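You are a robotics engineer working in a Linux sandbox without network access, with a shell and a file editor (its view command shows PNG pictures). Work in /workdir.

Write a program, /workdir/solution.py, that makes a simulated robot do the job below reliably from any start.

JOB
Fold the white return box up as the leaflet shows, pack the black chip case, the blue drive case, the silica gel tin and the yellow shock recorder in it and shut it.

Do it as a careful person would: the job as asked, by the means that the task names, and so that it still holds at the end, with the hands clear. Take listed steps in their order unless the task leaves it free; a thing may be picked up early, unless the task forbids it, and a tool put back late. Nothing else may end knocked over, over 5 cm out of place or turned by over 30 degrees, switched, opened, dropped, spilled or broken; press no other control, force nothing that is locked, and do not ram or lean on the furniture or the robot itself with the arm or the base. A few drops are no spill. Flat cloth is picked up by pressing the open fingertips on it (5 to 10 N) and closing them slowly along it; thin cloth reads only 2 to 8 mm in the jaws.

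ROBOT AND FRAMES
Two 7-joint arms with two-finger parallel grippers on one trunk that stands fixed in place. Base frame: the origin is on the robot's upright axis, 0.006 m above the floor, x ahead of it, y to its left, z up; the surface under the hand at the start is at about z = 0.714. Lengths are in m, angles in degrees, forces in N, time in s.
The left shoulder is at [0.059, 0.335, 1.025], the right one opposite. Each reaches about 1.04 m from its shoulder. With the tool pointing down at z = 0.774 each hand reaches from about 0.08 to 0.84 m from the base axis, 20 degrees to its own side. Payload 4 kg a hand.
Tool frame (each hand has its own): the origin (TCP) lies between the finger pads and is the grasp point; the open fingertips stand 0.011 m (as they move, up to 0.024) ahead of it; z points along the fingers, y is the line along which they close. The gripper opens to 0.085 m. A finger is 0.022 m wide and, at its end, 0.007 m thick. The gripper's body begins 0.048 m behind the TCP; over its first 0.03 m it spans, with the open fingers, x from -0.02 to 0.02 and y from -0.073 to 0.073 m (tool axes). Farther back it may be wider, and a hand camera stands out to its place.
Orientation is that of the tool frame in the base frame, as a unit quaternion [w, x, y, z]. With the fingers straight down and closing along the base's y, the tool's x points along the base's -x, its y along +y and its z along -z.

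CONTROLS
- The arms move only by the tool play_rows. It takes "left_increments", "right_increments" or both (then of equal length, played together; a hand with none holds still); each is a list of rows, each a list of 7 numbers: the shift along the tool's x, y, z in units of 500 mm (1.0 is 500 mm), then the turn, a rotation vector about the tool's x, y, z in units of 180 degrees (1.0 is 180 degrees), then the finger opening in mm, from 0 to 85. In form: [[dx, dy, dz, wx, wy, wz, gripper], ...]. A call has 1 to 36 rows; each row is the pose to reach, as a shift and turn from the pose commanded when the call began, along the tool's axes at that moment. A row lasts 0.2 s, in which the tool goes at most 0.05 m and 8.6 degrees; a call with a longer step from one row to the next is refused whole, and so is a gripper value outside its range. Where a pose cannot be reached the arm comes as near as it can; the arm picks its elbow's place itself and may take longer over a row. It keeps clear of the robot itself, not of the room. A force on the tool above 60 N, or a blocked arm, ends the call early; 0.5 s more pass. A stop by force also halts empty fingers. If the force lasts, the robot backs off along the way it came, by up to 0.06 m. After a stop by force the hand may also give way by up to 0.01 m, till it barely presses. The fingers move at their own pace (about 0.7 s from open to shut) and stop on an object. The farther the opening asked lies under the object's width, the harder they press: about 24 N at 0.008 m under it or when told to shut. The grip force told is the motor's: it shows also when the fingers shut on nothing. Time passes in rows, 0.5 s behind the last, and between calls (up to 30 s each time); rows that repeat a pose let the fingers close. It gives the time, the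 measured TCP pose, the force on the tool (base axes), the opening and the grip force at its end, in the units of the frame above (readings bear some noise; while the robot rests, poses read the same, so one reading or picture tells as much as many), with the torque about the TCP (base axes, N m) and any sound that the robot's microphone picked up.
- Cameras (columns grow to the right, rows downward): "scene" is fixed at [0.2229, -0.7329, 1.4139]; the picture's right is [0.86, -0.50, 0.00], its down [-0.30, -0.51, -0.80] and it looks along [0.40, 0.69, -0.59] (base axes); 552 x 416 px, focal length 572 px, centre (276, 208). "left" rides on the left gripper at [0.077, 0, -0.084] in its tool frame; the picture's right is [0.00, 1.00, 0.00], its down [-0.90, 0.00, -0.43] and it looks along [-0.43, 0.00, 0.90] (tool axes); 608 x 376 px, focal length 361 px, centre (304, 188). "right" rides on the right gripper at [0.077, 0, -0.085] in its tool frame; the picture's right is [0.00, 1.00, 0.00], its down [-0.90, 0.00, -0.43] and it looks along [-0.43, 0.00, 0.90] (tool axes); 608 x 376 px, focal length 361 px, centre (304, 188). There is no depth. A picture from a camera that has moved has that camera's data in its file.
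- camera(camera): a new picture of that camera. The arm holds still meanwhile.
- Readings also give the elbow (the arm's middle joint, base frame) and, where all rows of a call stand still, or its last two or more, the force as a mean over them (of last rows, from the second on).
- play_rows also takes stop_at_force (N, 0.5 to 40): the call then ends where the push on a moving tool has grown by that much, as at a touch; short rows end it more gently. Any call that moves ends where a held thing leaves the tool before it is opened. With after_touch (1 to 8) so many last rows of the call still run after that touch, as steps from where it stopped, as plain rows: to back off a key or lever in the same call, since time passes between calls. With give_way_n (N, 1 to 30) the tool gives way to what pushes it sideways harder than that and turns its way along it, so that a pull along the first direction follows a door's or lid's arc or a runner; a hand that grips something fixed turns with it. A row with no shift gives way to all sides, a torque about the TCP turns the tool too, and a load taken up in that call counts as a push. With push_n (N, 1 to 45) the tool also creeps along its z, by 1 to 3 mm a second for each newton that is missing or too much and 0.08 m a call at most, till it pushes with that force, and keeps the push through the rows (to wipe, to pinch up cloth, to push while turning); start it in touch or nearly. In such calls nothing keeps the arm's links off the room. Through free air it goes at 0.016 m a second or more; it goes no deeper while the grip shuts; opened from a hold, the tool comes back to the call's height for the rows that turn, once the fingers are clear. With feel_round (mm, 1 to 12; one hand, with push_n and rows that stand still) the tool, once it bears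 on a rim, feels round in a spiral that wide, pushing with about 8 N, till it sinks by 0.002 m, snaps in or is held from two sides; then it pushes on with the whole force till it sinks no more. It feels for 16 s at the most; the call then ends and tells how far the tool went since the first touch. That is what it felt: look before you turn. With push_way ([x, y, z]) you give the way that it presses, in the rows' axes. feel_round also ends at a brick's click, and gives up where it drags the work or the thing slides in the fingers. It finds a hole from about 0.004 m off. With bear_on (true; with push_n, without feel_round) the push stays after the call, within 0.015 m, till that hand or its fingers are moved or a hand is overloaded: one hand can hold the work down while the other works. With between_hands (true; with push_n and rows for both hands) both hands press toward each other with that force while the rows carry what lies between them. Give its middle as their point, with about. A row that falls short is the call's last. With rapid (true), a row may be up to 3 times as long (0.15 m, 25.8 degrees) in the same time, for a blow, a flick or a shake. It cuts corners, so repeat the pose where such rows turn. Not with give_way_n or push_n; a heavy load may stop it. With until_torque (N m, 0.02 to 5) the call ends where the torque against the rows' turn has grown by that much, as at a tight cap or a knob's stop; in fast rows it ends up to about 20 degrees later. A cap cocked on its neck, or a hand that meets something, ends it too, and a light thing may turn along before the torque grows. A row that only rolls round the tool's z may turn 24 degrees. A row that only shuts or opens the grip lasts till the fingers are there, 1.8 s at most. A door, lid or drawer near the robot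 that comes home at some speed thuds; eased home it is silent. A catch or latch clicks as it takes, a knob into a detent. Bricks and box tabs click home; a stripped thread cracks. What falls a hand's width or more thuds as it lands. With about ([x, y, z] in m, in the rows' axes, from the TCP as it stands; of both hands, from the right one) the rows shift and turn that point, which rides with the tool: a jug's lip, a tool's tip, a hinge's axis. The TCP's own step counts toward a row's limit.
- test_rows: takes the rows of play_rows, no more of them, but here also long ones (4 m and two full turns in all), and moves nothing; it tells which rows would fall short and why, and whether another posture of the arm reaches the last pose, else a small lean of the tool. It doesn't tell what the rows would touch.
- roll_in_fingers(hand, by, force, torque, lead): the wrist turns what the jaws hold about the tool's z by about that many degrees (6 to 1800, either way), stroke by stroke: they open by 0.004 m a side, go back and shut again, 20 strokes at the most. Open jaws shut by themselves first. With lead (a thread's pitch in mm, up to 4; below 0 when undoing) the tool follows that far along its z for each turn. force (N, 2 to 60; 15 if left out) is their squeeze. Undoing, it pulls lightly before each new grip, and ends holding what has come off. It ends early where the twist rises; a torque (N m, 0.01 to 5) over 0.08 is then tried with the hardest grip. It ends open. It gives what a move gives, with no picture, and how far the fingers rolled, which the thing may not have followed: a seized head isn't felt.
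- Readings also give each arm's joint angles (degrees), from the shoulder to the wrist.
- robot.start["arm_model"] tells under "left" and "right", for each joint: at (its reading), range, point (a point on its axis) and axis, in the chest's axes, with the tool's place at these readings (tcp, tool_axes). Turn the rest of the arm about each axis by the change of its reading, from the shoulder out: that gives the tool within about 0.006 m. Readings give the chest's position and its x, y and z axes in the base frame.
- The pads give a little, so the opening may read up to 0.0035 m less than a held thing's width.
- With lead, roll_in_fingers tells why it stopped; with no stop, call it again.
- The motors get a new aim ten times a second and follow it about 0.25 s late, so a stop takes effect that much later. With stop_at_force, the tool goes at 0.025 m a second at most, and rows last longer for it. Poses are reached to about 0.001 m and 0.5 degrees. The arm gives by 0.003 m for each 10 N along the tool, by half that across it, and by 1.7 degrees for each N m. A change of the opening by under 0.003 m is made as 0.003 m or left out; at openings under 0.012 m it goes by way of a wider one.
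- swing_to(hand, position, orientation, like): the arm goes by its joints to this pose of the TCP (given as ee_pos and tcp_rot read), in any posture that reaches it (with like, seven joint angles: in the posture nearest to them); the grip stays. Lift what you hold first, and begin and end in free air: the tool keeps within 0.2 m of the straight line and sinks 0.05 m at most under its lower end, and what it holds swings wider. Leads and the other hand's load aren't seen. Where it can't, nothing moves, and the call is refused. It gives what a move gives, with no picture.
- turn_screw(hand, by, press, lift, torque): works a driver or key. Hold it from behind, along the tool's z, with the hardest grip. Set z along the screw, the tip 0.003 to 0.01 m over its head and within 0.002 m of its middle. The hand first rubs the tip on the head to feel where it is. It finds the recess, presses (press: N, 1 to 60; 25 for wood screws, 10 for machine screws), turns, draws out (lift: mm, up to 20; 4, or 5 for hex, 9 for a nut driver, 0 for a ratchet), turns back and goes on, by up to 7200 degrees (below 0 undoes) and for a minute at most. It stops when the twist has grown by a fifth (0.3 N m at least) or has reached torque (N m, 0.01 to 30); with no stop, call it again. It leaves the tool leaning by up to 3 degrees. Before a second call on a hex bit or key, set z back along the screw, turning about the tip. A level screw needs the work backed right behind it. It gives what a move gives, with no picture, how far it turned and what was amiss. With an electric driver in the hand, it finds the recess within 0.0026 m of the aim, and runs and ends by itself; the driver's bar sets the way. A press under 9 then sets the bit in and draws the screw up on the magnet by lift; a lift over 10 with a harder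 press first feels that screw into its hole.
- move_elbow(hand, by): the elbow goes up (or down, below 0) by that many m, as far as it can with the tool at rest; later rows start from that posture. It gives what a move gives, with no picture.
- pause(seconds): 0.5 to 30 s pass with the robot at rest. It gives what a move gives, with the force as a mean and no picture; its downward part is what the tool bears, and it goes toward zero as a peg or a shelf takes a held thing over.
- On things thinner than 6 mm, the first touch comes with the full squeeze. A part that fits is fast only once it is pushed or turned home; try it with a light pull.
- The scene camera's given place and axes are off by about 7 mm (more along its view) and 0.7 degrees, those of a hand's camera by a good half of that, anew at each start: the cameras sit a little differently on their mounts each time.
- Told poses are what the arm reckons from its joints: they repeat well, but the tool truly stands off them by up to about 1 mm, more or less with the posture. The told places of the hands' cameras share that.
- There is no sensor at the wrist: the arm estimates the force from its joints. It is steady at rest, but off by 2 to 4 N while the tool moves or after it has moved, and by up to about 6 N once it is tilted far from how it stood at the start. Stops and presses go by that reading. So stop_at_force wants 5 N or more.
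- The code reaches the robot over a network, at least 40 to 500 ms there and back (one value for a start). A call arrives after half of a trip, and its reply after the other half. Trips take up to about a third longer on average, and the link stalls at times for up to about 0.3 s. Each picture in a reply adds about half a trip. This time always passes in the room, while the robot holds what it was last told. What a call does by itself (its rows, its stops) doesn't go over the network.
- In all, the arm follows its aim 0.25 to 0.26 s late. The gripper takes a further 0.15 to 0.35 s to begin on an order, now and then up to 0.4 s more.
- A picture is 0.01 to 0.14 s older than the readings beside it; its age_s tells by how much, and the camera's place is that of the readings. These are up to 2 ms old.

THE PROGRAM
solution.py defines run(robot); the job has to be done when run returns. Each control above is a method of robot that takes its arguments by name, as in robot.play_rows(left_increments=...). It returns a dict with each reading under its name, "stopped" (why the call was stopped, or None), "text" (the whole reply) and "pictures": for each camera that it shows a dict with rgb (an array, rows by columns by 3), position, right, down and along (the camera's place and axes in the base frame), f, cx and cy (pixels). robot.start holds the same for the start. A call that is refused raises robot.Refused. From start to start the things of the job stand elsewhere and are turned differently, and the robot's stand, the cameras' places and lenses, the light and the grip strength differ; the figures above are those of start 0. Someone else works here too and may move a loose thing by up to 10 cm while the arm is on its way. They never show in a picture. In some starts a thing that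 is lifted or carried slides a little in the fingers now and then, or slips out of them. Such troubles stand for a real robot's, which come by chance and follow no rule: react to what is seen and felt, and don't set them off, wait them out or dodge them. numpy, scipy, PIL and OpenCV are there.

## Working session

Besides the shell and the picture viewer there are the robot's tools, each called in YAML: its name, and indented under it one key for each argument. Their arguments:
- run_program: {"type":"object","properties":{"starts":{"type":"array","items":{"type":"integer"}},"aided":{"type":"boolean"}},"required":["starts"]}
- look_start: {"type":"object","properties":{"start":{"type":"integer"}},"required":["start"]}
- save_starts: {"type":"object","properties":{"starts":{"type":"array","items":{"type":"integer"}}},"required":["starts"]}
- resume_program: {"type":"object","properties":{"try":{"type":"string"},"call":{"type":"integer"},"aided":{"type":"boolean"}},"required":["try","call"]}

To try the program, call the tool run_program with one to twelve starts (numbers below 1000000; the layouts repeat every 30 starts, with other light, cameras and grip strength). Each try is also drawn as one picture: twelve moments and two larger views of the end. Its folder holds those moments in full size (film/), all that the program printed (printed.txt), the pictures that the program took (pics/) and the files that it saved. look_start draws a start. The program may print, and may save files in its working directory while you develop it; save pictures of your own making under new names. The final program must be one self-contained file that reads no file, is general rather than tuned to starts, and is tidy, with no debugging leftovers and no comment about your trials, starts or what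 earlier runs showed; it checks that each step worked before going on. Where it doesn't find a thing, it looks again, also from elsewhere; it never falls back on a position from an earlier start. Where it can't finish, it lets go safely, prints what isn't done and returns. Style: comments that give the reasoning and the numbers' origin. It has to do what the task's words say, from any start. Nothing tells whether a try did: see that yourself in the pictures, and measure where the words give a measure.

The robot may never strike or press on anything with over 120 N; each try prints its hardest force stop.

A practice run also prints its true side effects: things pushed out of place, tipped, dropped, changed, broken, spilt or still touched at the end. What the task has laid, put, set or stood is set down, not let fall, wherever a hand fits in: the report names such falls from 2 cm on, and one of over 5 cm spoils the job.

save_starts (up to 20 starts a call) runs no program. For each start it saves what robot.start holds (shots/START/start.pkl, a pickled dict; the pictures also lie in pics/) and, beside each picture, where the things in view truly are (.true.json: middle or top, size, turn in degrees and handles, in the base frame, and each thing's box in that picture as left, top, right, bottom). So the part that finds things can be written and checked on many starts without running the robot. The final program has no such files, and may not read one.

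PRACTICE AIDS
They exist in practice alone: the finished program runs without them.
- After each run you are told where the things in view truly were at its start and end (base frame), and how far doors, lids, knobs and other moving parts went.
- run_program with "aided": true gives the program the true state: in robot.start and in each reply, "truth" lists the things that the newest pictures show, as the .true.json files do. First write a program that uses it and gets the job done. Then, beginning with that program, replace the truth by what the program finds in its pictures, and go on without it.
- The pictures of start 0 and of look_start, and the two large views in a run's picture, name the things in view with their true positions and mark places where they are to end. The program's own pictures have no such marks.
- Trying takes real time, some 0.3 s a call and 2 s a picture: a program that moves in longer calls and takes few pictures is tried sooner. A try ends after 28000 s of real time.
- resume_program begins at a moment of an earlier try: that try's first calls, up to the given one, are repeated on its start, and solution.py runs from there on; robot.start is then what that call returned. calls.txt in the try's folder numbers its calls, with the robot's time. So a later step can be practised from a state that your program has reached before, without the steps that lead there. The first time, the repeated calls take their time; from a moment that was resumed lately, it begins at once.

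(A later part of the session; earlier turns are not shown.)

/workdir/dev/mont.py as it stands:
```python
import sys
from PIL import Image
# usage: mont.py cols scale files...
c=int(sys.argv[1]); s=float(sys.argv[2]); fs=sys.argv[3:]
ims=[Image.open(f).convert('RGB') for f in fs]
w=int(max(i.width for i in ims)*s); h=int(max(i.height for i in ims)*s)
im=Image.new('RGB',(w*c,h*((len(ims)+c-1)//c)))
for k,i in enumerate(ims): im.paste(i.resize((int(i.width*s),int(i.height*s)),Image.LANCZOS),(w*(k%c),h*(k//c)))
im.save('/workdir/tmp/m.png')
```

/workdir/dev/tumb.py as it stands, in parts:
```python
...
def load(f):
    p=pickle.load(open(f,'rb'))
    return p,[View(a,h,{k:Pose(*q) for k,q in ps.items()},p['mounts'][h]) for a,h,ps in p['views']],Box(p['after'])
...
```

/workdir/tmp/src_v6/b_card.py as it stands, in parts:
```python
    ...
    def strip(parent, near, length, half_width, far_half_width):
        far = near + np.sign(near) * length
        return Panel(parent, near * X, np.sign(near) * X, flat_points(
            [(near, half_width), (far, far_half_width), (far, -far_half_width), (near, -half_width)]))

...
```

```bash
cd /workdir && sed -n '145,172p;252,275p;405,420p' src/f_tray.py; echo ......; sed -n '44,56p;72,82p;205,215p;242,262p' src/h_lid.py; grep -n "look_at_side\|look_at_front\|look_at_lid\|bench.hold(\|bench.release(" src/*.py
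```

```text
    free = bench.arms.force[hand][2]
    plan = bench.approach(hand, plans)
    if bench.arms.force[hand][2] - free > 9:
        raise Failed(f'something is under the {hand} hand')
    return plan


def look_at_half(bench, hand):
    view = bench.look(hand, vec(0, 130 * SIDE[hand], 0), vec(0, 20 * SIDE[hand], 300), {hand + ' side': (0, 112)},
                      {hand + ' front ear': (-50, 110)}, {hand + ' back ear': (-50, 110)})
    bench.note_parts([view])


def fold_side(bench, hand):
    """Bends one side wall to 165 degrees for 10 s, from where it springs back to upright."""
    name, outward, arms = hand + ' side', SIDE[hand] * Y, bench.arms
    edge = EDGES[name]
    shift_blank(bench)
    bench.hold(OTHER[hand], -32 * outward, outward)
    look_at_half(bench, hand)
    angle = bench.box[name]
    beside = edge.at(angle) + 7 * outward + (8 if angle < 20 else -10) * Z
    _, scoop, bend, ease = come_down(bench, hand, edge.plans(bench, hand, [
        [beside], edge.catch() + edge.scoop(55) if angle < 20 else [],
        [edge.behind(a) for a in steps(max(angle, 14), 165, 8)],
        [edge.behind(a) for a in steps(165, 66, 17)] + [edge.at(66, 20)]]))
    arms.move({hand: scoop}, 5)
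    arms.move({hand: bend}, 10)


def look_at_front(bench):
    """Looks at the front wall and tells whether it is raised; let go upright, it sinks back to some 55 degrees.

    That is judged by the slope of wall and leaf together, which a picture shows better than either's angle.
    """
    view = bench.look('right', vec(-30, -20, 0), vec(-40, -130, 290),
                      {'front wall': (0, 96), 'inner wall': (-10, 100)})
    bench.note_parts([view])
    return bench.box['front wall'] + leaf_angle(bench.box) / 2 > 42


def raise_front(bench):
    """Lifts the front wall by the edge of its inner leaf and holds it upright for 8 s."""
    def behind(wall, fold):
        return (inner_wall(wall, fold, edge.width) - 13 * arc(-X, max(wall + fold, 90))
                + X * pad_press(wall + fold))

    arms, edge = bench.arms, EDGES['front wall']
    shift_blank(bench)
    bench.hold('left', BEHIND_LEAF, -X)
    if look_at_front(bench):
        return
        # Where the box has slid under the holding hand, the leaf's edge would catch on its knuckles.
        if not bench.holder or bench.box.to_box(tip_of(bench.arms.at['left']))[0] < BEHIND_LEAF[0] - 7:
            bench.hold('left', BEHIND_LEAF, -X)
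            look_at_front(bench)
        roll_front(bench)
        bench.release()
        squeeze_front(bench)
        if bench.arms.at['left'].grip > 12:
            help_squeeze(bench)
        press_tabs(bench)
    bench.locked = dict.fromkeys(('front wall', 'wall top', 'inner wall', 'left front ear', 'right front ear'), 90)
    bench.box.update(bench.locked)
    bench.park('right')
    bench.look('left', vec(0, 0, 0), vec(0, 40, 300))


......
    pinch(bench, 'right', 10)


def take_tray(bench, stances):
    """Unless the right jaws have the front wall already, looks where it is and takes it."""
    if not bench.arms.holds('right'):
        bench.park('left')
        bench.look('right', vec(0, -20, 0), vec(-30, -20, 300), LID_AT_REST)
        grip_front(bench, stances)


def slide_tray(bench, wrists):
    """Slides the tray by its front wall to where the wrists can get to these points of the box frame."""
        raise Failed('the tray has slipped out of the jaws')


def look_at_lid(bench, *also):
    bench.look('left', vec(90, 30, 40), vec(-90, 110, 330), LID_AT_REST, *({name: (0, 110)} for name in also))


def raise_lid(bench):
    """Tips the tray so that a finger gets under the lid, and holds the back wall upright for 10 s."""
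    def tipped(angle, press=0):
        edge, R = box.to_base((-88, 0, 0)), turn(box.R @ Y, -angle)
    flap = box['flap']
    _, straddle = bench.approach('left', [[[over_flap(box)], [flap_grip(box, flap, 60)]]])
    arms.move({'left': straddle}, 20)
    pinch(bench, 'left', CARD)
    arms.move({'right': roll('right', 70, 100)})
    leave_wing('right')
    bench.look('right', vec(-20, -20, 30), vec(-80, -70, 300))
    grip_front(bench, CLEAR_OF_LID)
    # With the lid leaning back, the hand can bend the flap that far and still point downward.
    box = bench.box
    arms.move({'left': [flap_grip(box, flap + t * (60 - flap), lid=UPRIGHT + t * (LEANING - UPRIGHT))
        + [behind_lid(box, 90, a, trail) for a in steps(30, 45, 5)],
        [behind_lid(box, 90, a, trail) for a in steps(45, 66, 5)]]])
    arms.move({'left': push})
    let_off(bench, 'right')
    arms.move({'left': lower})
    box.update({'back wall': 90, 'lid': 62})
    bench.look('right', vec(-30, -20, 50), vec(-110, -130, 250), {'lid': (40, 85)})
    arms.move({'left': [behind_lid(bench.box, 90, 70, trail)]}, 4)


def look_at_top(bench):
    """How far the lid is shut.  It isn't, whatever the fit says, while it leaves parts in view."""
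    bench.park('left')
    bench.look('right', vec(20, 0, 50), vec(-50, -90, 310), {'back wall': (28, 88), 'lid': (0, 96)})
    if bench.box['lid'] > TUCKED and len(bench.note_parts([bench.picture('right')])) > 1:
        raise Failed('the lid is not made out')
    return bench.box['lid']


def press_lid(bench):
    """Presses a lid whose flap is tucked in down to 4 mm under the walls' tops."""
src/f_tray.py:78:        bench.hold('left', 40 * X, bench.box.R.T @ unit(shift))
src/f_tray.py:86:        bench.release()
src/f_tray.py:163:    bench.hold(OTHER[hand], -32 * outward, outward)
src/f_tray.py:227:        bench.hold(OTHER[hand], -32 * SIDE[hand] * Y, 0 * Y)
src/f_tray.py:254:def look_at_front(bench):
src/f_tray.py:273:    bench.hold('left', BEHIND_LEAF, -X)
src/f_tray.py:274:    if look_at_front(bench):
src/f_tray.py:288:    if not look_at_front(bench):
src/f_tray.py:404:            look_at_front(bench)
src/f_tray.py:407:            bench.hold('left', BEHIND_LEAF, -X)
src/f_tray.py:408:            look_at_front(bench)
src/f_tray.py:410:        bench.release()
src/g_pack.py:159:    bench.release()
src/h_lid.py:75:def look_at_lid(bench, *also):
src/h_lid.py:99:    look_at_lid(bench)
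src/h_lid.py:112:    look_at_lid(bench)
src/h_lid.py:188:    look_at_lid(bench, *('left wing', 'right wing', 'flap') * again)
src/h_lid.py:222:    look_at_lid(bench, 'flap')
```

```bash
cd /workdir && python3 - <<'E'
import glob,json
for f in sorted(glob.glob('runs/106_start257/pics/*.json')):
    j=json.load(open(f)); print(f[-14:-5].strip('/'),int(j['position'][2]*1000),end=' | ')
E
```

```text
000_left 1125 | 000_right 1055 | 000_scene 1784 | 004_left 1271 | 005_right 1271 | 009_left 1010 | 013_left 1010 | 017_right 1011 | 022_right 1012 | 048_right 1020 | 063_right 1022 | 077_left 1020 | 093_left 1021 | 113_left 1021 | 126_right 1020 | 144_right 1022 | 159_right 1012 | 173_right 1013 | 213_left 1020 | 218_right 1151 | 224_right 893 | 231_right 922 | 237_right 1151 | 242_right 895 | 255_right 1152 | 260_right 895 | 268_right 923 | 273_right 1152 | 278_right 894 | 286_right 923 | 291_right 1152 | 297_right 896 | 305_right 923 | 310_right 1021 | 319_left 1091 | 332_left 1089 | 337_left 1091 | 371_right 1052 | 388_left 1091 | 398_right 1021 | 417_right 1082 | 418_right 1082 | 
```

```bash
cd /workdir && python3 dev/mont.py 2 0.8 runs/106_start257/pics/{237,255,242,260}_right.png; sed -n '213,228p' runs/106_start257/calls.txt | tr '\n' '|'
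```

```text
213 475.6 s test_rows|214 477.8 s play_rows|215 477.9 s camera|216 486.6 s test_rows|217 488.2 s play_rows|218 488.3 s test_rows|219 491.3 s play_rows|220 491.4 s camera|221 493.1 s play_rows|222 495.4 s play_rows|223 498.6 s play_rows|224 500.2 s play_rows|225 501.8 s play_rows|226 503.3 s play_rows|227 503.6 s camera|228 503.9 s test_rows|
```

View /workdir/tmp/m.png

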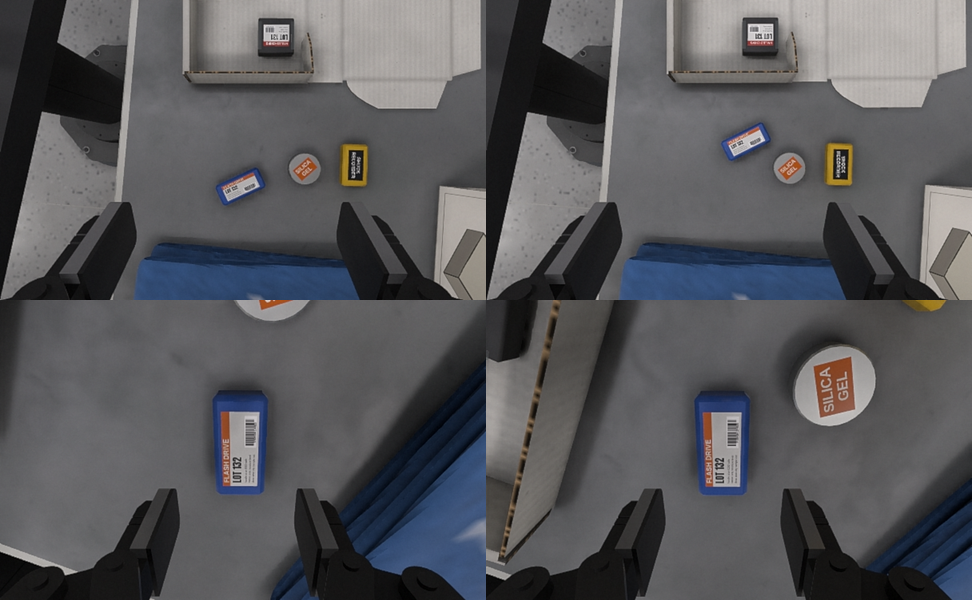

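run_program:
  starts: [2007,2100,1267,261,262,263,264,266,268,269,271,272]

```text
start 2007: the program ran to its end; ended at 877 s after 420 calls; force stops 0; side effects: none; picture: runs/114_start2007/film.png
truly, at the start (base frame, m): white return box middle [0.543, 0.144, 0.72], turned -57.0 degrees; black chip case middle [0.374, -0.074, 0.727], turned -159.0 degrees; white return box inside top [0.545, 0.145, 0.721], turned -57.0 degrees; blue drive case middle [0.474, -0.084, 0.727], turned -96.0 degrees; silica gel tin middle [0.609, -0.066, 0.727], turned -83.0 degrees; yellow shock recorder middle [0.694, -0.059, 0.727], turned -111.0 degrees; white return box left back ear middle [0.567, 0.312, 0.72], turned to 0.0 degrees (shut 90.0, open 0.0); white return box left side middle [0.474, 0.251, 0.72], turned to 0.0 degrees (shut 90.0, open 0.0); white return box left lid wing middle [0.665, 0.364, 0.72], turned to 0.0 degrees (shut 90.0, open 0.0); white return box back wall middle [0.637, 0.206, 0.72], turned to -0.0 degrees (shut 90.0, open 0.0); folded blue t-shirt middle [0.524, -0.31, 0.748], turned -91.0 degrees; white return box lid middle [0.727, 0.265, 0.72], turned to -0.0 degrees (shut 90.0, open 0.0); folded blue t-shirt middle [0.541, -0.306, 0.727], turned -94.0 degrees; white return box left front ear middle [0.379, 0.189, 0.72], turned to -0.0 degrees (shut 90.0, open 0.0); white return box front wall middle [0.449, 0.083, 0.72], turned to -0.0 degrees (shut 90.0, open 0.0); white return box right front ear middle [0.519, -0.023, 0.72], turned to -0.0 degrees (shut 90.0, open 0.0)
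truly, at the end (base frame, m): white return box middle [0.439, 0.071, 0.72], turned -62.0 degrees; black chip case middle [0.494, 0.05, 0.73], turned -154.0 degrees; white return box inside top [0.44, 0.072, 0.721], turned -62.0 degrees; blue drive case middle [0.397, 0.088, 0.73], turned 117.0 degrees; silica gel tin middle [0.461, 0.119, 0.73], turned -156.0 degrees; yellow shock recorder middle [0.43, 0.021, 0.73], turned 117.0 degrees; white return box lid middle [0.445, 0.074, 0.77], turned to 93.0 degrees (shut 90.0, open 0.0); white return box right lid wing middle [0.488, -0.013, 0.75], turned to 91.3 degrees (shut 90.0, open 0.0); white return box wall top middle [0.365, 0.032, 0.771], turned to 89.9 degrees (shut 90.0, open 0.0); white return box right side middle [0.486, -0.018, 0.745], turned to 91.4 degrees (shut 90.0, open 0.0); white return box lid flap middle [0.372, 0.036, 0.747], turned to 86.8 degrees (shut 90.0, open 0.0); white return box inner wall middle [0.368, 0.034, 0.746], turned to 89.3 degrees (shut 90.0, open 0.0); white return box front wall middle [0.362, 0.03, 0.745], turned to 89.4 degrees (shut 90.0, open 0.0); white return box right back ear middle [0.545, 0.045, 0.745], turned to 91.9 degrees (shut 90.0, open 0.0); white return box back wall middle [0.516, 0.112, 0.745], turned to 87.7 degrees (shut 90.0, open 0.0); white return box left lid wing middle [0.397, 0.158, 0.75], turned to 91.4 degrees (shut 90.0, open 0.0)
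truly, parts that move: white return box left back ear turns from 90 (shut) to 0 (open) degrees: 0 at the start, -73.2 to 161 on the way, 91.9 at the end; white return box left side turns from 90 (shut) to 0 (open) degrees: 0 at the start, 0 to 159.2 on the way, 91.4 at the end; white return box left lid wing turns from 90 (shut) to 0 (open) degrees: 0 at the start, -0.4 to 152.8 on the way, 91.4 at the end; white return box back wall turns from 90 (shut) to 0 (open) degrees: -0 at the start, -0.6 to 90.6 on the way, 87.7 at the end; white return box lid turns from 90 (shut) to 0 (open) degrees: -0 at the start, -0.7 to 93 on the way, 93 at the end; white return box left front ear turns from 90 (shut) to 0 (open) degrees: -0 at the start, -73.2 to 156.4 on the way, 89.6 at the end; white return box front wall turns from 90 (shut) to 0 (open) degrees: -0 at the start, -0 to 90.5 on the way, 89.4 at the end; white return box right front ear turns from 90 (shut) to 0 (open) degrees: -0 at the start, -71.8 to 157.6 on the way, 89.6 at the end
Trouble: the silica gel tin is not in the jaws
The box is folded, packed and shut.

start 2100: the program ran to its end; ended at 871 s after 350 calls; force stops 0; side effects: none; picture: runs/114_start2100/film.png
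truly, at the start (base frame, m): white return box middle [0.49, 0.116, 0.727], turned -70.0 degrees; black chip case middle [0.264, -0.03, 0.734], turned 170.0 degrees; white return box inside top [0.491, 0.117, 0.729], turned -70.0 degrees; blue drive case middle [0.385, -0.071, 0.734], turned -51.0 degrees; silica gel tin middle [0.48, -0.089, 0.734], turned -90.0 degrees; yellow shock recorder middle [0.584, -0.086, 0.735], turned 43.0 degrees; white return box left back ear middle [0.55, 0.274, 0.727], turned to 0.0 degrees (shut 90.0, open 0.0); white return box left lid wing middle [0.658, 0.303, 0.727], turned to 0.0 degrees (shut 90.0, open 0.0); white return box left side middle [0.446, 0.236, 0.727], turned to 0.0 degrees (shut 90.0, open 0.0); folded blue t-shirt middle [0.453, -0.313, 0.755], turned -89.0 degrees; white return box back wall middle [0.595, 0.155, 0.727], turned to -0.0 degrees (shut 90.0, open 0.0); folded blue t-shirt middle [0.47, -0.308, 0.735], turned -92.0 degrees; white return box lid middle [0.695, 0.192, 0.727], turned to 0.0 degrees (shut 90.0, open 0.0); white return box left front ear middle [0.34, 0.196, 0.727], turned to -0.0 degrees (shut 90.0, open 0.0); white return box right front ear middle [0.428, -0.042, 0.727], turned to -0.0 degrees (shut 90.0, open 0.0); white return box lid flap middle [0.791, 0.228, 0.727], turned to 0.0 degrees (shut 90.0, open 0.0)
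truly, at the end (base frame, m): white return box middle [0.466, 0.112, 0.727], turned -64.0 degrees; black chip case middle [0.428, 0.135, 0.737], turned -155.0 degrees; white return box inside top [0.468, 0.112, 0.729], turned -64.0 degrees; blue drive case middle [0.459, 0.062, 0.737], turned -65.0 degrees; silica gel tin middle [0.491, 0.16, 0.737], turned -96.0 degrees; yellow shock recorder middle [0.521, 0.088, 0.738], turned 23.0 degrees; white return box right lid wing middle [0.512, 0.027, 0.757], turned to 91.9 degrees (shut 90.0, open 0.0); white return box lid middle [0.472, 0.115, 0.777], turned to 93.1 degrees (shut 90.0, open 0.0); white return box right side middle [0.511, 0.021, 0.753], turned to 91.3 degrees (shut 90.0, open 0.0); white return box wall top middle [0.391, 0.075, 0.779], turned to 85.0 degrees (shut 90.0, open 0.0); white return box right back ear middle [0.571, 0.083, 0.752], turned to 93.0 degrees (shut 90.0, open 0.0); white return box lid flap middle [0.398, 0.078, 0.754], turned to 86.7 degrees (shut 90.0, open 0.0); white return box inner wall middle [0.395, 0.076, 0.754], turned to 94.1 degrees (shut 90.0, open 0.0); white return box front wall middle [0.388, 0.073, 0.753], turned to 89.5 degrees (shut 90.0, open 0.0); white return box back wall middle [0.544, 0.151, 0.753], turned to 87.9 degrees (shut 90.0, open 0.0); white return box left lid wing middle [0.427, 0.2, 0.757], turned to 91.1 degrees (shut 90.0, open 0.0)
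truly, parts that move: white return box left back ear turns from 90 (shut) to 0 (open) degrees: 0 at the start, -72.1 to 161 on the way, 92.9 at the end; white return box left lid wing turns from 90 (shut) to 0 (open) degrees: 0 at the start, -0.1 to 152.3 on the way, 91.1 at the end; white return box left side turns from 90 (shut) to 0 (open) degrees: 0 at the start, 0 to 158.9 on the way, 91.5 at the end; white return box back wall turns from 90 (shut) to 0 (open) degrees: -0 at the start, -0.5 to 90.7 on the way, 87.9 at the end; white return box lid turns from 90 (shut) to 0 (open) degrees: 0 at the start, -0.8 to 93.1 on the way, 93.1 at the end; white return box left front ear turns from 90 (shut) to 0 (open) degrees: -0 at the start, -72.2 to 155.8 on the way, 89.6 at the end; white return box right front ear turns from 90 (shut) to 0 (open) degrees: -0 at the start, -71.8 to 157.5 on the way, 89.6 at the end; white return box lid flap turns from 90 (shut) to 0 (open) degrees: 0 at the start, -41.6 to 108.7 on the way, 86.7 at the end
The box is folded, packed and shut.

start 1267: the program ran to its end; ended at 866 s after 336 calls; force stops 0; side effects: none; picture: runs/114_start1267/film.png
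truly, at the start (base frame, m): white return box middle [0.472, -0.027, 0.728], turned -88.0 degrees; black chip case middle [0.285, -0.227, 0.735], turned 82.0 degrees; white return box inside top [0.474, -0.026, 0.729], turned -88.0 degrees; blue drive case middle [0.393, -0.236, 0.735], turned -151.0 degrees; silica gel tin middle [0.53, -0.229, 0.735], turned -90.0 degrees; yellow shock recorder middle [0.636, -0.23, 0.735], turned 154.0 degrees; folded blue t-shirt middle [0.446, -0.462, 0.756], turned -92.0 degrees; white return box left front ear middle [0.355, 0.096, 0.728], turned to -0.0 degrees (shut 90.0, open 0.0); white return box front wall middle [0.36, -0.03, 0.728], turned to -0.0 degrees (shut 90.0, open 0.0); white return box wall top middle [0.331, -0.032, 0.728], turned to -0.0 degrees (shut 90.0, open 0.0); folded blue t-shirt middle [0.464, -0.458, 0.736], turned -95.0 degrees; white return box inner wall middle [0.302, -0.033, 0.728], turned to -0.0 degrees (shut 90.0, open 0.0); white return box left side middle [0.467, 0.101, 0.728], turned to 0.0 degrees (shut 90.0, open 0.0); white return box right front ear middle [0.364, -0.157, 0.728], turned to -0.0 degrees (shut 90.0, open 0.0); return box leaflet middle [0.807, -0.439, 0.859], turned -96.0 degrees; white return box left back ear middle [0.579, 0.104, 0.728], turned to 0.0 degrees (shut 90.0, open 0.0)
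truly, at the end (base frame, m): white return box middle [0.466, -0.022, 0.728], turned -82.0 degrees; black chip case middle [0.442, -0.065, 0.738], turned 96.0 degrees; white return box inside top [0.467, -0.022, 0.729], turned -82.0 degrees; blue drive case middle [0.434, 0.01, 0.738], turned -84.0 degrees; silica gel tin middle [0.51, -0.062, 0.738], turned -88.0 degrees; yellow shock recorder middle [0.504, 0.016, 0.738], turned -175.0 degrees; white return box right lid wing middle [0.483, -0.118, 0.759], turned to 91.2 degrees (shut 90.0, open 0.0); white return box lid middle [0.472, -0.022, 0.778], turned to 92.6 degrees (shut 90.0, open 0.0); white return box right side middle [0.48, -0.122, 0.754], turned to 91.4 degrees (shut 90.0, open 0.0); white return box wall top middle [0.383, -0.034, 0.779], turned to 85.0 degrees (shut 90.0, open 0.0); white return box right back ear middle [0.557, -0.083, 0.753], turned to 92.6 degrees (shut 90.0, open 0.0); white return box lid flap middle [0.391, -0.033, 0.757], turned to 87.1 degrees (shut 90.0, open 0.0); white return box inner wall middle [0.387, -0.034, 0.755], turned to 94.2 degrees (shut 90.0, open 0.0); white return box front wall middle [0.38, -0.035, 0.754], turned to 89.5 degrees (shut 90.0, open 0.0); white return box back wall middle [0.552, -0.01, 0.754], turned to 87.8 degrees (shut 90.0, open 0.0); white return box left lid wing middle [0.456, 0.074, 0.759], turned to 91.6 degrees (shut 90.0, open 0.0)
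truly, parts that move: white return box left front ear turns from 90 (shut) to 0 (open) degrees: -0 at the start, -73.8 to 160.6 on the way, 89.6 at the end; white return box front wall turns from 90 (shut) to 0 (open) degrees: -0 at the start, -0 to 90.5 on the way, 89.5 at the end; white return box wall top turns from 90 (shut) to 0 (open) degrees: -0 at the start, -1.6 to 90.7 on the way, 85 at the end; white return box inner wall turns from 90 (shut) to 0 (open) degrees: -0 at the start, -0 to 110.8 on the way, 94.2 at the end; white return box left side turns from 90 (shut) to 0 (open) degrees: 0 at the start, 0 to 159.4 on the way, 91.4 at the end; white return box right front ear turns from 90 (shut) to 0 (open) degrees: -0 at the start, -69.5 to 156.5 on the way, 89.6 at the end; white return box left back ear turns from 90 (shut) to 0 (open) degrees: 0 at the start, -73.8 to 161.6 on the way, 92.6 at the end; white return box right side turns from 90 (shut) to 0 (open) degrees: 0 at the start, 0 to 158 on the way, 91.4 at the end
The box is folded, packed and shut.

start 261: the program ran to its end; ended at 1000 s after 412 calls; force stops 0; side effects: none; picture: runs/114_start261/film.png
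truly, at the start (base frame, m): white return box middle [0.452, 0.122, 0.721], turned -65.0 degrees; black chip case middle [0.322, -0.115, 0.728], turned -79.0 degrees; white return box inside top [0.454, 0.123, 0.723], turned -65.0 degrees; blue drive case middle [0.436, -0.115, 0.728], turned 87.0 degrees; silica gel tin middle [0.703, -0.103, 0.728], turned -159.0 degrees; yellow shock recorder middle [0.623, -0.104, 0.729], turned -82.0 degrees; white return box left back ear middle [0.499, 0.284, 0.721], turned to 0.0 degrees (shut 90.0, open 0.0); white return box back wall middle [0.554, 0.17, 0.721], turned to -0.0 degrees (shut 90.0, open 0.0); folded blue t-shirt middle [0.526, -0.35, 0.749], turned -81.0 degrees; white return box left side middle [0.398, 0.237, 0.721], turned to 0.0 degrees (shut 90.0, open 0.0); folded blue t-shirt middle [0.542, -0.343, 0.729], turned -84.0 degrees; white return box left lid wing middle [0.603, 0.323, 0.721], turned to 0.0 degrees (shut 90.0, open 0.0); white return box lid middle [0.65, 0.216, 0.721], turned to -0.0 degrees (shut 90.0, open 0.0); white return box right front ear middle [0.405, -0.041, 0.721], turned to -0.0 degrees (shut 90.0, open 0.0); white return box right side middle [0.507, 0.007, 0.721], turned to 0.0 degrees (shut 90.0, open 0.0); white return box right back ear middle [0.608, 0.055, 0.721], turned to 0.0 degrees (shut 90.0, open 0.0)
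truly, at the end (base frame, m): white return box middle [0.442, 0.098, 0.721], turned -64.0 degrees; black chip case middle [0.5, 0.075, 0.731], turned -66.0 degrees; white return box inside top [0.443, 0.099, 0.723], turned -64.0 degrees; blue drive case middle [0.404, 0.122, 0.731], turned 114.0 degrees; silica gel tin middle [0.437, 0.051, 0.731], turned 141.0 degrees; yellow shock recorder middle [0.47, 0.147, 0.732], turned -157.0 degrees; white return box right lid wing middle [0.488, 0.013, 0.751], turned to 91.1 degrees (shut 90.0, open 0.0); white return box lid middle [0.448, 0.101, 0.771], turned to 93.3 degrees (shut 90.0, open 0.0); white return box wall top middle [0.367, 0.062, 0.773], turned to 85.4 degrees (shut 90.0, open 0.0); white return box right side middle [0.486, 0.008, 0.747], turned to 91.4 degrees (shut 90.0, open 0.0); white return box lid flap middle [0.374, 0.066, 0.748], turned to 86.5 degrees (shut 90.0, open 0.0); white return box inner wall middle [0.37, 0.064, 0.748], turned to 93.8 degrees (shut 90.0, open 0.0); white return box front wall middle [0.364, 0.061, 0.747], turned to 89.5 degrees (shut 90.0, open 0.0); white return box right back ear middle [0.547, 0.069, 0.746], turned to 92.7 degrees (shut 90.0, open 0.0); white return box back wall middle [0.521, 0.137, 0.747], turned to 87.9 degrees (shut 90.0, open 0.0); white return box left lid wing middle [0.403, 0.187, 0.751], turned to 92.0 degrees (shut 90.0, open 0.0)
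truly, parts that move: white return box left back ear turns from 90 (shut) to 0 (open) degrees: 0 at the start, -70.8 to 161.1 on the way, 92.8 at the end; white return box back wall turns from 90 (shut) to 0 (open) degrees: -0 at the start, -0.6 to 90.6 on the way, 87.9 at the end; white return box left side turns from 90 (shut) to 0 (open) degrees: 0 at the start, 0 to 158.5 on the way, 91.4 at the end; white return box left lid wing turns from 90 (shut) to 0 (open) degrees: 0 at the start, 0 to 153.7 on the way, 92 at the end; white return box lid turns from 90 (shut) to 0 (open) degrees: -0 at the start, -0.8 to 93.3 on the way, 93.3 at the end; white return box right front ear turns from 90 (shut) to 0 (open) degrees: -0 at the start, -73.4 to 157.7 on the way, 89.6 at the end; white return box right side turns from 90 (shut) to 0 (open) degrees: 0 at the start, 0 to 159.3 on the way, 91.4 at the end; white return box right back ear turns from 90 (shut) to 0 (open) degrees: 0 at the start, -73.3 to 162.2 on the way, 92.7 at the end
The box is folded, packed and shut.

start 262: the program ran to its end; ended at 1054 s after 510 calls; force stops 0; side effects: none; picture: runs/114_start262/film.png
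truly, at the start (base frame, m): white return box middle [0.4, 0.24, 0.717], turned -66.0 degrees; black chip case middle [0.457, 0.031, 0.724], turned -63.0 degrees; white return box inside top [0.402, 0.241, 0.719], turned -66.0 degrees; blue drive case middle [0.717, 0.155, 0.724], turned 107.0 degrees; silica gel tin middle [0.541, 0.065, 0.724], turned 43.0 degrees; yellow shock recorder middle [0.65, 0.11, 0.725], turned -57.0 degrees; white return box left back ear middle [0.451, 0.401, 0.717], turned to 0.0 degrees (shut 90.0, open 0.0); white return box right front ear middle [0.348, 0.079, 0.717], turned to -0.0 degrees (shut 90.0, open 0.0); white return box left lid wing middle [0.557, 0.437, 0.717], turned to 0.0 degrees (shut 90.0, open 0.0); white return box left side middle [0.349, 0.357, 0.717], turned to 0.0 degrees (shut 90.0, open 0.0); white return box back wall middle [0.503, 0.285, 0.717], turned to -0.0 degrees (shut 90.0, open 0.0); white return box right side middle [0.451, 0.124, 0.717], turned to 0.0 degrees (shut 90.0, open 0.0); white return box lid middle [0.601, 0.328, 0.717], turned to 0.0 degrees (shut 90.0, open 0.0); folded blue t-shirt middle [0.6, -0.161, 0.745], turned -74.0 degrees; white return box wall top middle [0.271, 0.184, 0.717], turned to -0.0 degrees (shut 90.0, open 0.0); white return box front wall middle [0.297, 0.195, 0.717], turned to -0.0 degrees (shut 90.0, open 0.0)
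truly, at the end (base frame, m): white return box middle [0.416, 0.078, 0.717], turned -63.0 degrees; black chip case middle [0.411, 0.031, 0.727], turned -154.0 degrees; white return box inside top [0.418, 0.079, 0.719], turned -63.0 degrees; blue drive case middle [0.378, 0.099, 0.727], turned 115.0 degrees; silica gel tin middle [0.473, 0.056, 0.727], turned 52.0 degrees; yellow shock recorder middle [0.441, 0.127, 0.728], turned 25.0 degrees; white return box lid middle [0.422, 0.081, 0.768], turned to 92.2 degrees (shut 90.0, open 0.0); white return box right lid wing middle [0.463, -0.007, 0.748], turned to 90.8 degrees (shut 90.0, open 0.0); white return box wall top middle [0.342, 0.04, 0.768], turned to 90.0 degrees (shut 90.0, open 0.0); white return box right side middle [0.462, -0.012, 0.743], turned to 91.5 degrees (shut 90.0, open 0.0); white return box lid flap middle [0.349, 0.044, 0.747], turned to 87.6 degrees (shut 90.0, open 0.0); white return box inner wall middle [0.345, 0.042, 0.743], turned to 89.2 degrees (shut 90.0, open 0.0); white return box front wall middle [0.339, 0.038, 0.743], turned to 89.4 degrees (shut 90.0, open 0.0); white return box right back ear middle [0.521, 0.05, 0.742], turned to 94.6 degrees (shut 90.0, open 0.0); white return box back wall middle [0.494, 0.118, 0.743], turned to 88.0 degrees (shut 90.0, open 0.0); white return box left back ear middle [0.456, 0.179, 0.742], turned to 94.6 degrees (shut 90.0, open 0.0)
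truly, parts that move: white return box left back ear turns from 90 (shut) to 0 (open) degrees: 0 at the start, -70.6 to 163.8 on the way, 94.6 at the end; white return box right front ear turns from 90 (shut) to 0 (open) degrees: -0 at the start, -71 to 157.3 on the way, 89.6 at the end; white return box left lid wing turns from 90 (shut) to 0 (open) degrees: 0 at the start, -0.4 to 152.7 on the way, 91.3 at the end; white return box left side turns from 90 (shut) to 0 (open) degrees: 0 at the start, 0 to 158.4 on the way, 91.5 at the end; white return box back wall turns from 90 (shut) to 0 (open) degrees: -0 at the start, -0.4 to 90.7 on the way, 88 at the end; white return box right side turns from 90 (shut) to 0 (open) degrees: 0 at the start, 0 to 158.5 on the way, 91.5 at the end; white return box lid turns from 90 (shut) to 0 (open) degrees: 0 at the start, -0.7 to 92.2 on the way, 92.2 at the end; white return box wall top turns from 90 (shut) to 0 (open) degrees: -0 at the start, -0.1 to 94.5 on the way, 90 at the end
Trouble: the black chip case has been moved
The box is folded, packed and shut.

start 263: the program ran to its end; ended at 812 s after 358 calls; force stops 0; side effects: none; picture: runs/114_start263/film.png
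truly, at the start (base frame, m): white return box middle [0.451, 0.092, 0.722], turned -88.0 degrees; black chip case middle [0.413, -0.126, 0.729], turned -161.0 degrees; white return box inside top [0.453, 0.092, 0.724], turned -88.0 degrees; blue drive case middle [0.549, -0.134, 0.729], turned 161.0 degrees; silica gel tin middle [0.334, -0.114, 0.729], turned 110.0 degrees; yellow shock recorder middle [0.638, -0.097, 0.73], turned -100.0 degrees; white return box left back ear middle [0.559, 0.222, 0.722], turned to 0.0 degrees (shut 90.0, open 0.0); white return box left side middle [0.447, 0.219, 0.722], turned to 0.0 degrees (shut 90.0, open 0.0); white return box left lid wing middle [0.67, 0.215, 0.722], turned to 0.0 degrees (shut 90.0, open 0.0); white return box back wall middle [0.563, 0.095, 0.722], turned to -0.0 degrees (shut 90.0, open 0.0); folded blue t-shirt middle [0.552, -0.387, 0.75], turned -83.0 degrees; white return box right side middle [0.455, -0.035, 0.722], turned to 0.0 degrees (shut 90.0, open 0.0); white return box right back ear middle [0.566, -0.032, 0.722], turned to 0.0 degrees (shut 90.0, open 0.0); folded blue t-shirt middle [0.568, -0.38, 0.73], turned -85.0 degrees; white return box lid middle [0.67, 0.098, 0.722], turned to 0.0 degrees (shut 90.0, open 0.0); white return box left front ear middle [0.335, 0.216, 0.722], turned to -0.0 degrees (shut 90.0, open 0.0)
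truly, at the end (base frame, m): white return box middle [0.465, 0.1, 0.722], turned -78.0 degrees; black chip case middle [0.499, 0.135, 0.732], turned -172.0 degrees; white return box inside top [0.466, 0.1, 0.724], turned -78.0 degrees; blue drive case middle [0.445, 0.049, 0.732], turned -80.0 degrees; silica gel tin middle [0.435, 0.129, 0.732], turned 131.0 degrees; yellow shock recorder middle [0.513, 0.059, 0.733], turned -173.0 degrees; white return box lid middle [0.472, 0.101, 0.772], turned to 92.7 degrees (shut 90.0, open 0.0); white return box right lid wing middle [0.488, 0.006, 0.753], turned to 91.4 degrees (shut 90.0, open 0.0); white return box wall top middle [0.383, 0.083, 0.773], turned to 86.6 degrees (shut 90.0, open 0.0); white return box right side middle [0.485, 0.001, 0.748], turned to 91.4 degrees (shut 90.0, open 0.0); white return box lid flap middle [0.391, 0.084, 0.751], turned to 87.0 degrees (shut 90.0, open 0.0); white return box inner wall middle [0.387, 0.083, 0.748], turned to 92.6 degrees (shut 90.0, open 0.0); white return box front wall middle [0.38, 0.082, 0.748], turned to 89.5 degrees (shut 90.0, open 0.0); white return box right back ear middle [0.56, 0.046, 0.747], turned to 92.0 degrees (shut 90.0, open 0.0); white return box back wall middle [0.551, 0.117, 0.748], turned to 87.7 degrees (shut 90.0, open 0.0); white return box left lid wing middle [0.449, 0.195, 0.753], turned to 91.3 degrees (shut 90.0, open 0.0)
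truly, parts that move: white return box left back ear turns from 90 (shut) to 0 (open) degrees: 0 at the start, -73.2 to 160.1 on the way, 92 at the end; white return box left side turns from 90 (shut) to 0 (open) degrees: 0 at the start, 0 to 159.2 on the way, 91.4 at the end; white return box left lid wing turns from 90 (shut) to 0 (open) degrees: 0 at the start, -0.2 to 152.7 on the way, 91.3 at the end; white return box back wall turns from 90 (shut) to 0 (open) degrees: -0 at the start, -0.7 to 90.6 on the way, 87.7 at the end; white return box right side turns from 90 (shut) to 0 (open) degrees: 0 at the start, 0 to 158 on the way, 91.4 at the end; white return box right back ear turns from 90 (shut) to 0 (open) degrees: 0 at the start, -69.4 to 162.5 on the way, 92 at the end; white return box lid turns from 90 (shut) to 0 (open) degrees: 0 at the start, -0.7 to 92.7 on the way, 92.7 at the end; white return box left front ear turns from 90 (shut) to 0 (open) degrees: -0 at the start, -73.2 to 154.8 on the way, 89.6 at the end
The box is folded, packed and shut.

start 264: the program ran to its end; ended at 802 s after 365 calls; force stops 0; side effects: none; picture: runs/114_start264/film.png
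truly, at the start (base frame, m): white return box middle [0.544, 0.075, 0.724], turned -23.0 degrees; black chip case middle [0.617, -0.181, 0.731], turned -46.0 degrees; white return box inside top [0.545, 0.076, 0.726], turned -23.0 degrees; blue drive case middle [0.684, -0.085, 0.731], turned -37.0 degrees; silica gel tin middle [0.724, -0.028, 0.731], turned -37.0 degrees; yellow shock recorder middle [0.781, 0.084, 0.732], turned -175.0 degrees; white return box left back ear middle [0.472, 0.228, 0.724], turned to 0.0 degrees (shut 90.0, open 0.0); white return box inner wall middle [0.477, -0.081, 0.724], turned to -0.0 degrees (shut 90.0, open 0.0); white return box left lid wing middle [0.525, 0.325, 0.724], turned to 0.0 degrees (shut 90.0, open 0.0); white return box wall top middle [0.488, -0.055, 0.724], turned to -0.0 degrees (shut 90.0, open 0.0); white return box back wall middle [0.589, 0.178, 0.724], turned to -0.0 degrees (shut 90.0, open 0.0); white return box left side middle [0.428, 0.125, 0.724], turned to 0.0 degrees (shut 90.0, open 0.0); white return box right front ear middle [0.616, -0.079, 0.724], turned to -0.0 degrees (shut 90.0, open 0.0); white return box lid middle [0.631, 0.276, 0.724], turned to 0.0 degrees (shut 90.0, open 0.0); white return box front wall middle [0.5, -0.028, 0.724], turned to -0.0 degrees (shut 90.0, open 0.0); white return box lid flap middle [0.672, 0.37, 0.724], turned to 0.0 degrees (shut 90.0, open 0.0)
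truly, at the end (base frame, m): white return box middle [0.417, 0.019, 0.724], turned -60.0 degrees; black chip case middle [0.437, 0.068, 0.734], turned -62.0 degrees; white return box inside top [0.419, 0.02, 0.726], turned -60.0 degrees; blue drive case middle [0.411, -0.031, 0.734], turned -61.0 degrees; silica gel tin middle [0.381, 0.04, 0.734], turned -62.0 degrees; yellow shock recorder middle [0.475, -0.002, 0.735], turned 118.0 degrees; white return box lid middle [0.424, 0.023, 0.774], turned to 93.1 degrees (shut 90.0, open 0.0); white return box right lid wing middle [0.469, -0.062, 0.754], turned to 91.7 degrees (shut 90.0, open 0.0); white return box wall top middle [0.345, -0.023, 0.775], turned to 87.2 degrees (shut 90.0, open 0.0); white return box right side middle [0.468, -0.068, 0.75], turned to 91.4 degrees (shut 90.0, open 0.0); white return box lid flap middle [0.352, -0.018, 0.752], turned to 86.7 degrees (shut 90.0, open 0.0); white return box inner wall middle [0.349, -0.021, 0.75], turned to 92.0 degrees (shut 90.0, open 0.0); white return box front wall middle [0.342, -0.024, 0.75], turned to 89.5 degrees (shut 90.0, open 0.0); white return box right back ear middle [0.525, -0.002, 0.749], turned to 91.2 degrees (shut 90.0, open 0.0); white return box back wall middle [0.493, 0.063, 0.75], turned to 87.7 degrees (shut 90.0, open 0.0); white return box left back ear middle [0.453, 0.123, 0.749], turned to 91.1 degrees (shut 90.0, open 0.0)
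truly, parts that move: white return box left back ear turns from 90 (shut) to 0 (open) degrees: 0 at the start, -68.3 to 160.2 on the way, 91.1 at the end; white return box inner wall turns from 90 (shut) to 0 (open) degrees: -0 at the start, -0 to 110.2 on the way, 92 at the end; white return box left lid wing turns from 90 (shut) to 0 (open) degrees: 0 at the start, 0 to 151.8 on the way, 90.7 at the end; white return box wall top turns from 90 (shut) to 0 (open) degrees: -0 at the start, -1.5 to 91.2 on the way, 87.2 at the end; white return box back wall turns from 90 (shut) to 0 (open) degrees: -0 at the start, -0.1 to 90.6 on the way, 87.7 at the end; white return box left side turns from 90 (shut) to 0 (open) degrees: 0 at the start, 0 to 157.7 on the way, 91.5 at the end; white return box right front ear turns from 90 (shut) to 0 (open) degrees: -0 at the start, -71.5 to 157.1 on the way, 89.6 at the end; white return box lid turns from 90 (shut) to 0 (open) degrees: 0 at the start, -0.8 to 93.1 on the way, 93.1 at the end
The box is folded, packed and shut.

start 266: the program ran to its end; ended at 858 s after 370 calls; force stops 0; side effects: none; picture: runs/114_start266/film.png
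truly, at the start (base frame, m): white return box middle [0.409, 0.083, 0.73], turned -73.0 degrees; black chip case middle [0.34, -0.15, 0.737], turned -31.0 degrees; white return box inside top [0.41, 0.083, 0.731], turned -73.0 degrees; blue drive case middle [0.456, -0.136, 0.737], turned -91.0 degrees; silica gel tin middle [0.549, -0.124, 0.737], turned 1.0 degrees; yellow shock recorder middle [0.646, -0.087, 0.737], turned 44.0 degrees; folded blue t-shirt middle [0.503, -0.381, 0.758], turned -89.0 degrees; folded blue t-shirt middle [0.52, -0.377, 0.737], turned -92.0 degrees; white return box back wall middle [0.516, 0.116, 0.73], turned to -0.0 degrees (shut 90.0, open 0.0); white return box lid middle [0.618, 0.148, 0.73], turned to -0.0 degrees (shut 90.0, open 0.0); white return box left back ear middle [0.478, 0.237, 0.73], turned to 0.0 degrees (shut 90.0, open 0.0); white return box right back ear middle [0.553, -0.005, 0.73], turned to 0.0 degrees (shut 90.0, open 0.0); white return box left lid wing middle [0.586, 0.261, 0.73], turned to 0.0 degrees (shut 90.0, open 0.0); white return box right lid wing middle [0.656, 0.038, 0.73], turned to 0.0 degrees (shut 90.0, open 0.0); white return box left side middle [0.371, 0.204, 0.73], turned to 0.0 degrees (shut 90.0, open 0.0); white return box right side middle [0.447, -0.039, 0.73], turned to 0.0 degrees (shut 90.0, open 0.0)
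truly, at the end (base frame, m): white return box middle [0.441, 0.09, 0.73], turned -69.0 degrees; black chip case middle [0.495, 0.063, 0.74], turned -72.0 degrees; white return box inside top [0.443, 0.091, 0.731], turned -69.0 degrees; blue drive case middle [0.411, 0.113, 0.74], turned -71.0 degrees; silica gel tin middle [0.471, 0.134, 0.74], turned 18.0 degrees; yellow shock recorder middle [0.432, 0.041, 0.74], turned 110.0 degrees; white return box right lid wing middle [0.48, 0.002, 0.759], turned to 91.6 degrees (shut 90.0, open 0.0); white return box lid middle [0.447, 0.093, 0.779], turned to 93.1 degrees (shut 90.0, open 0.0); white return box wall top middle [0.363, 0.06, 0.781], turned to 85.7 degrees (shut 90.0, open 0.0); white return box right side middle [0.478, -0.004, 0.755], turned to 91.4 degrees (shut 90.0, open 0.0); white return box lid flap middle [0.371, 0.063, 0.757], turned to 86.7 degrees (shut 90.0, open 0.0); white return box inner wall middle [0.367, 0.061, 0.756], turned to 93.5 degrees (shut 90.0, open 0.0); white return box front wall middle [0.36, 0.059, 0.755], turned to 89.5 degrees (shut 90.0, open 0.0); white return box right back ear middle [0.543, 0.052, 0.755], turned to 93.3 degrees (shut 90.0, open 0.0); white return box back wall middle [0.523, 0.122, 0.755], turned to 87.9 degrees (shut 90.0, open 0.0); white return box left lid wing middle [0.409, 0.182, 0.759], turned to 91.2 degrees (shut 90.0, open 0.0)
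truly, parts that move: white return box back wall turns from 90 (shut) to 0 (open) degrees: -0 at the start, -0.1 to 90.7 on the way, 87.9 at the end; white return box lid turns from 90 (shut) to 0 (open) degrees: -0 at the start, -0.8 to 93.1 on the way, 93.1 at the end; white return box left back ear turns from 90 (shut) to 0 (open) degrees: 0 at the start, -72.4 to 161.8 on the way, 93.2 at the end; white return box right back ear turns from 90 (shut) to 0 (open) degrees: 0 at the start, -73.5 to 162.9 on the way, 93.3 at the end; white return box left lid wing turns from 90 (shut) to 0 (open) degrees: 0 at the start, 0 to 152.6 on the way, 91.2 at the end; white return box right lid wing turns from 90 (shut) to 0 (open) degrees: 0 at the start, -0.2 to 153.1 on the way, 91.6 at the end; white return box left side turns from 90 (shut) to 0 (open) degrees: 0 at the start, 0 to 159 on the way, 91.5 at the end; white return box right side turns from 90 (shut) to 0 (open) degrees: 0 at the start, 0 to 159.3 on the way, 91.4 at the end
The box is folded, packed and shut.

start 268: the program ran to its end; ended at 932 s after 376 calls; force stops 0; side effects: none; picture: runs/114_start268/film.png
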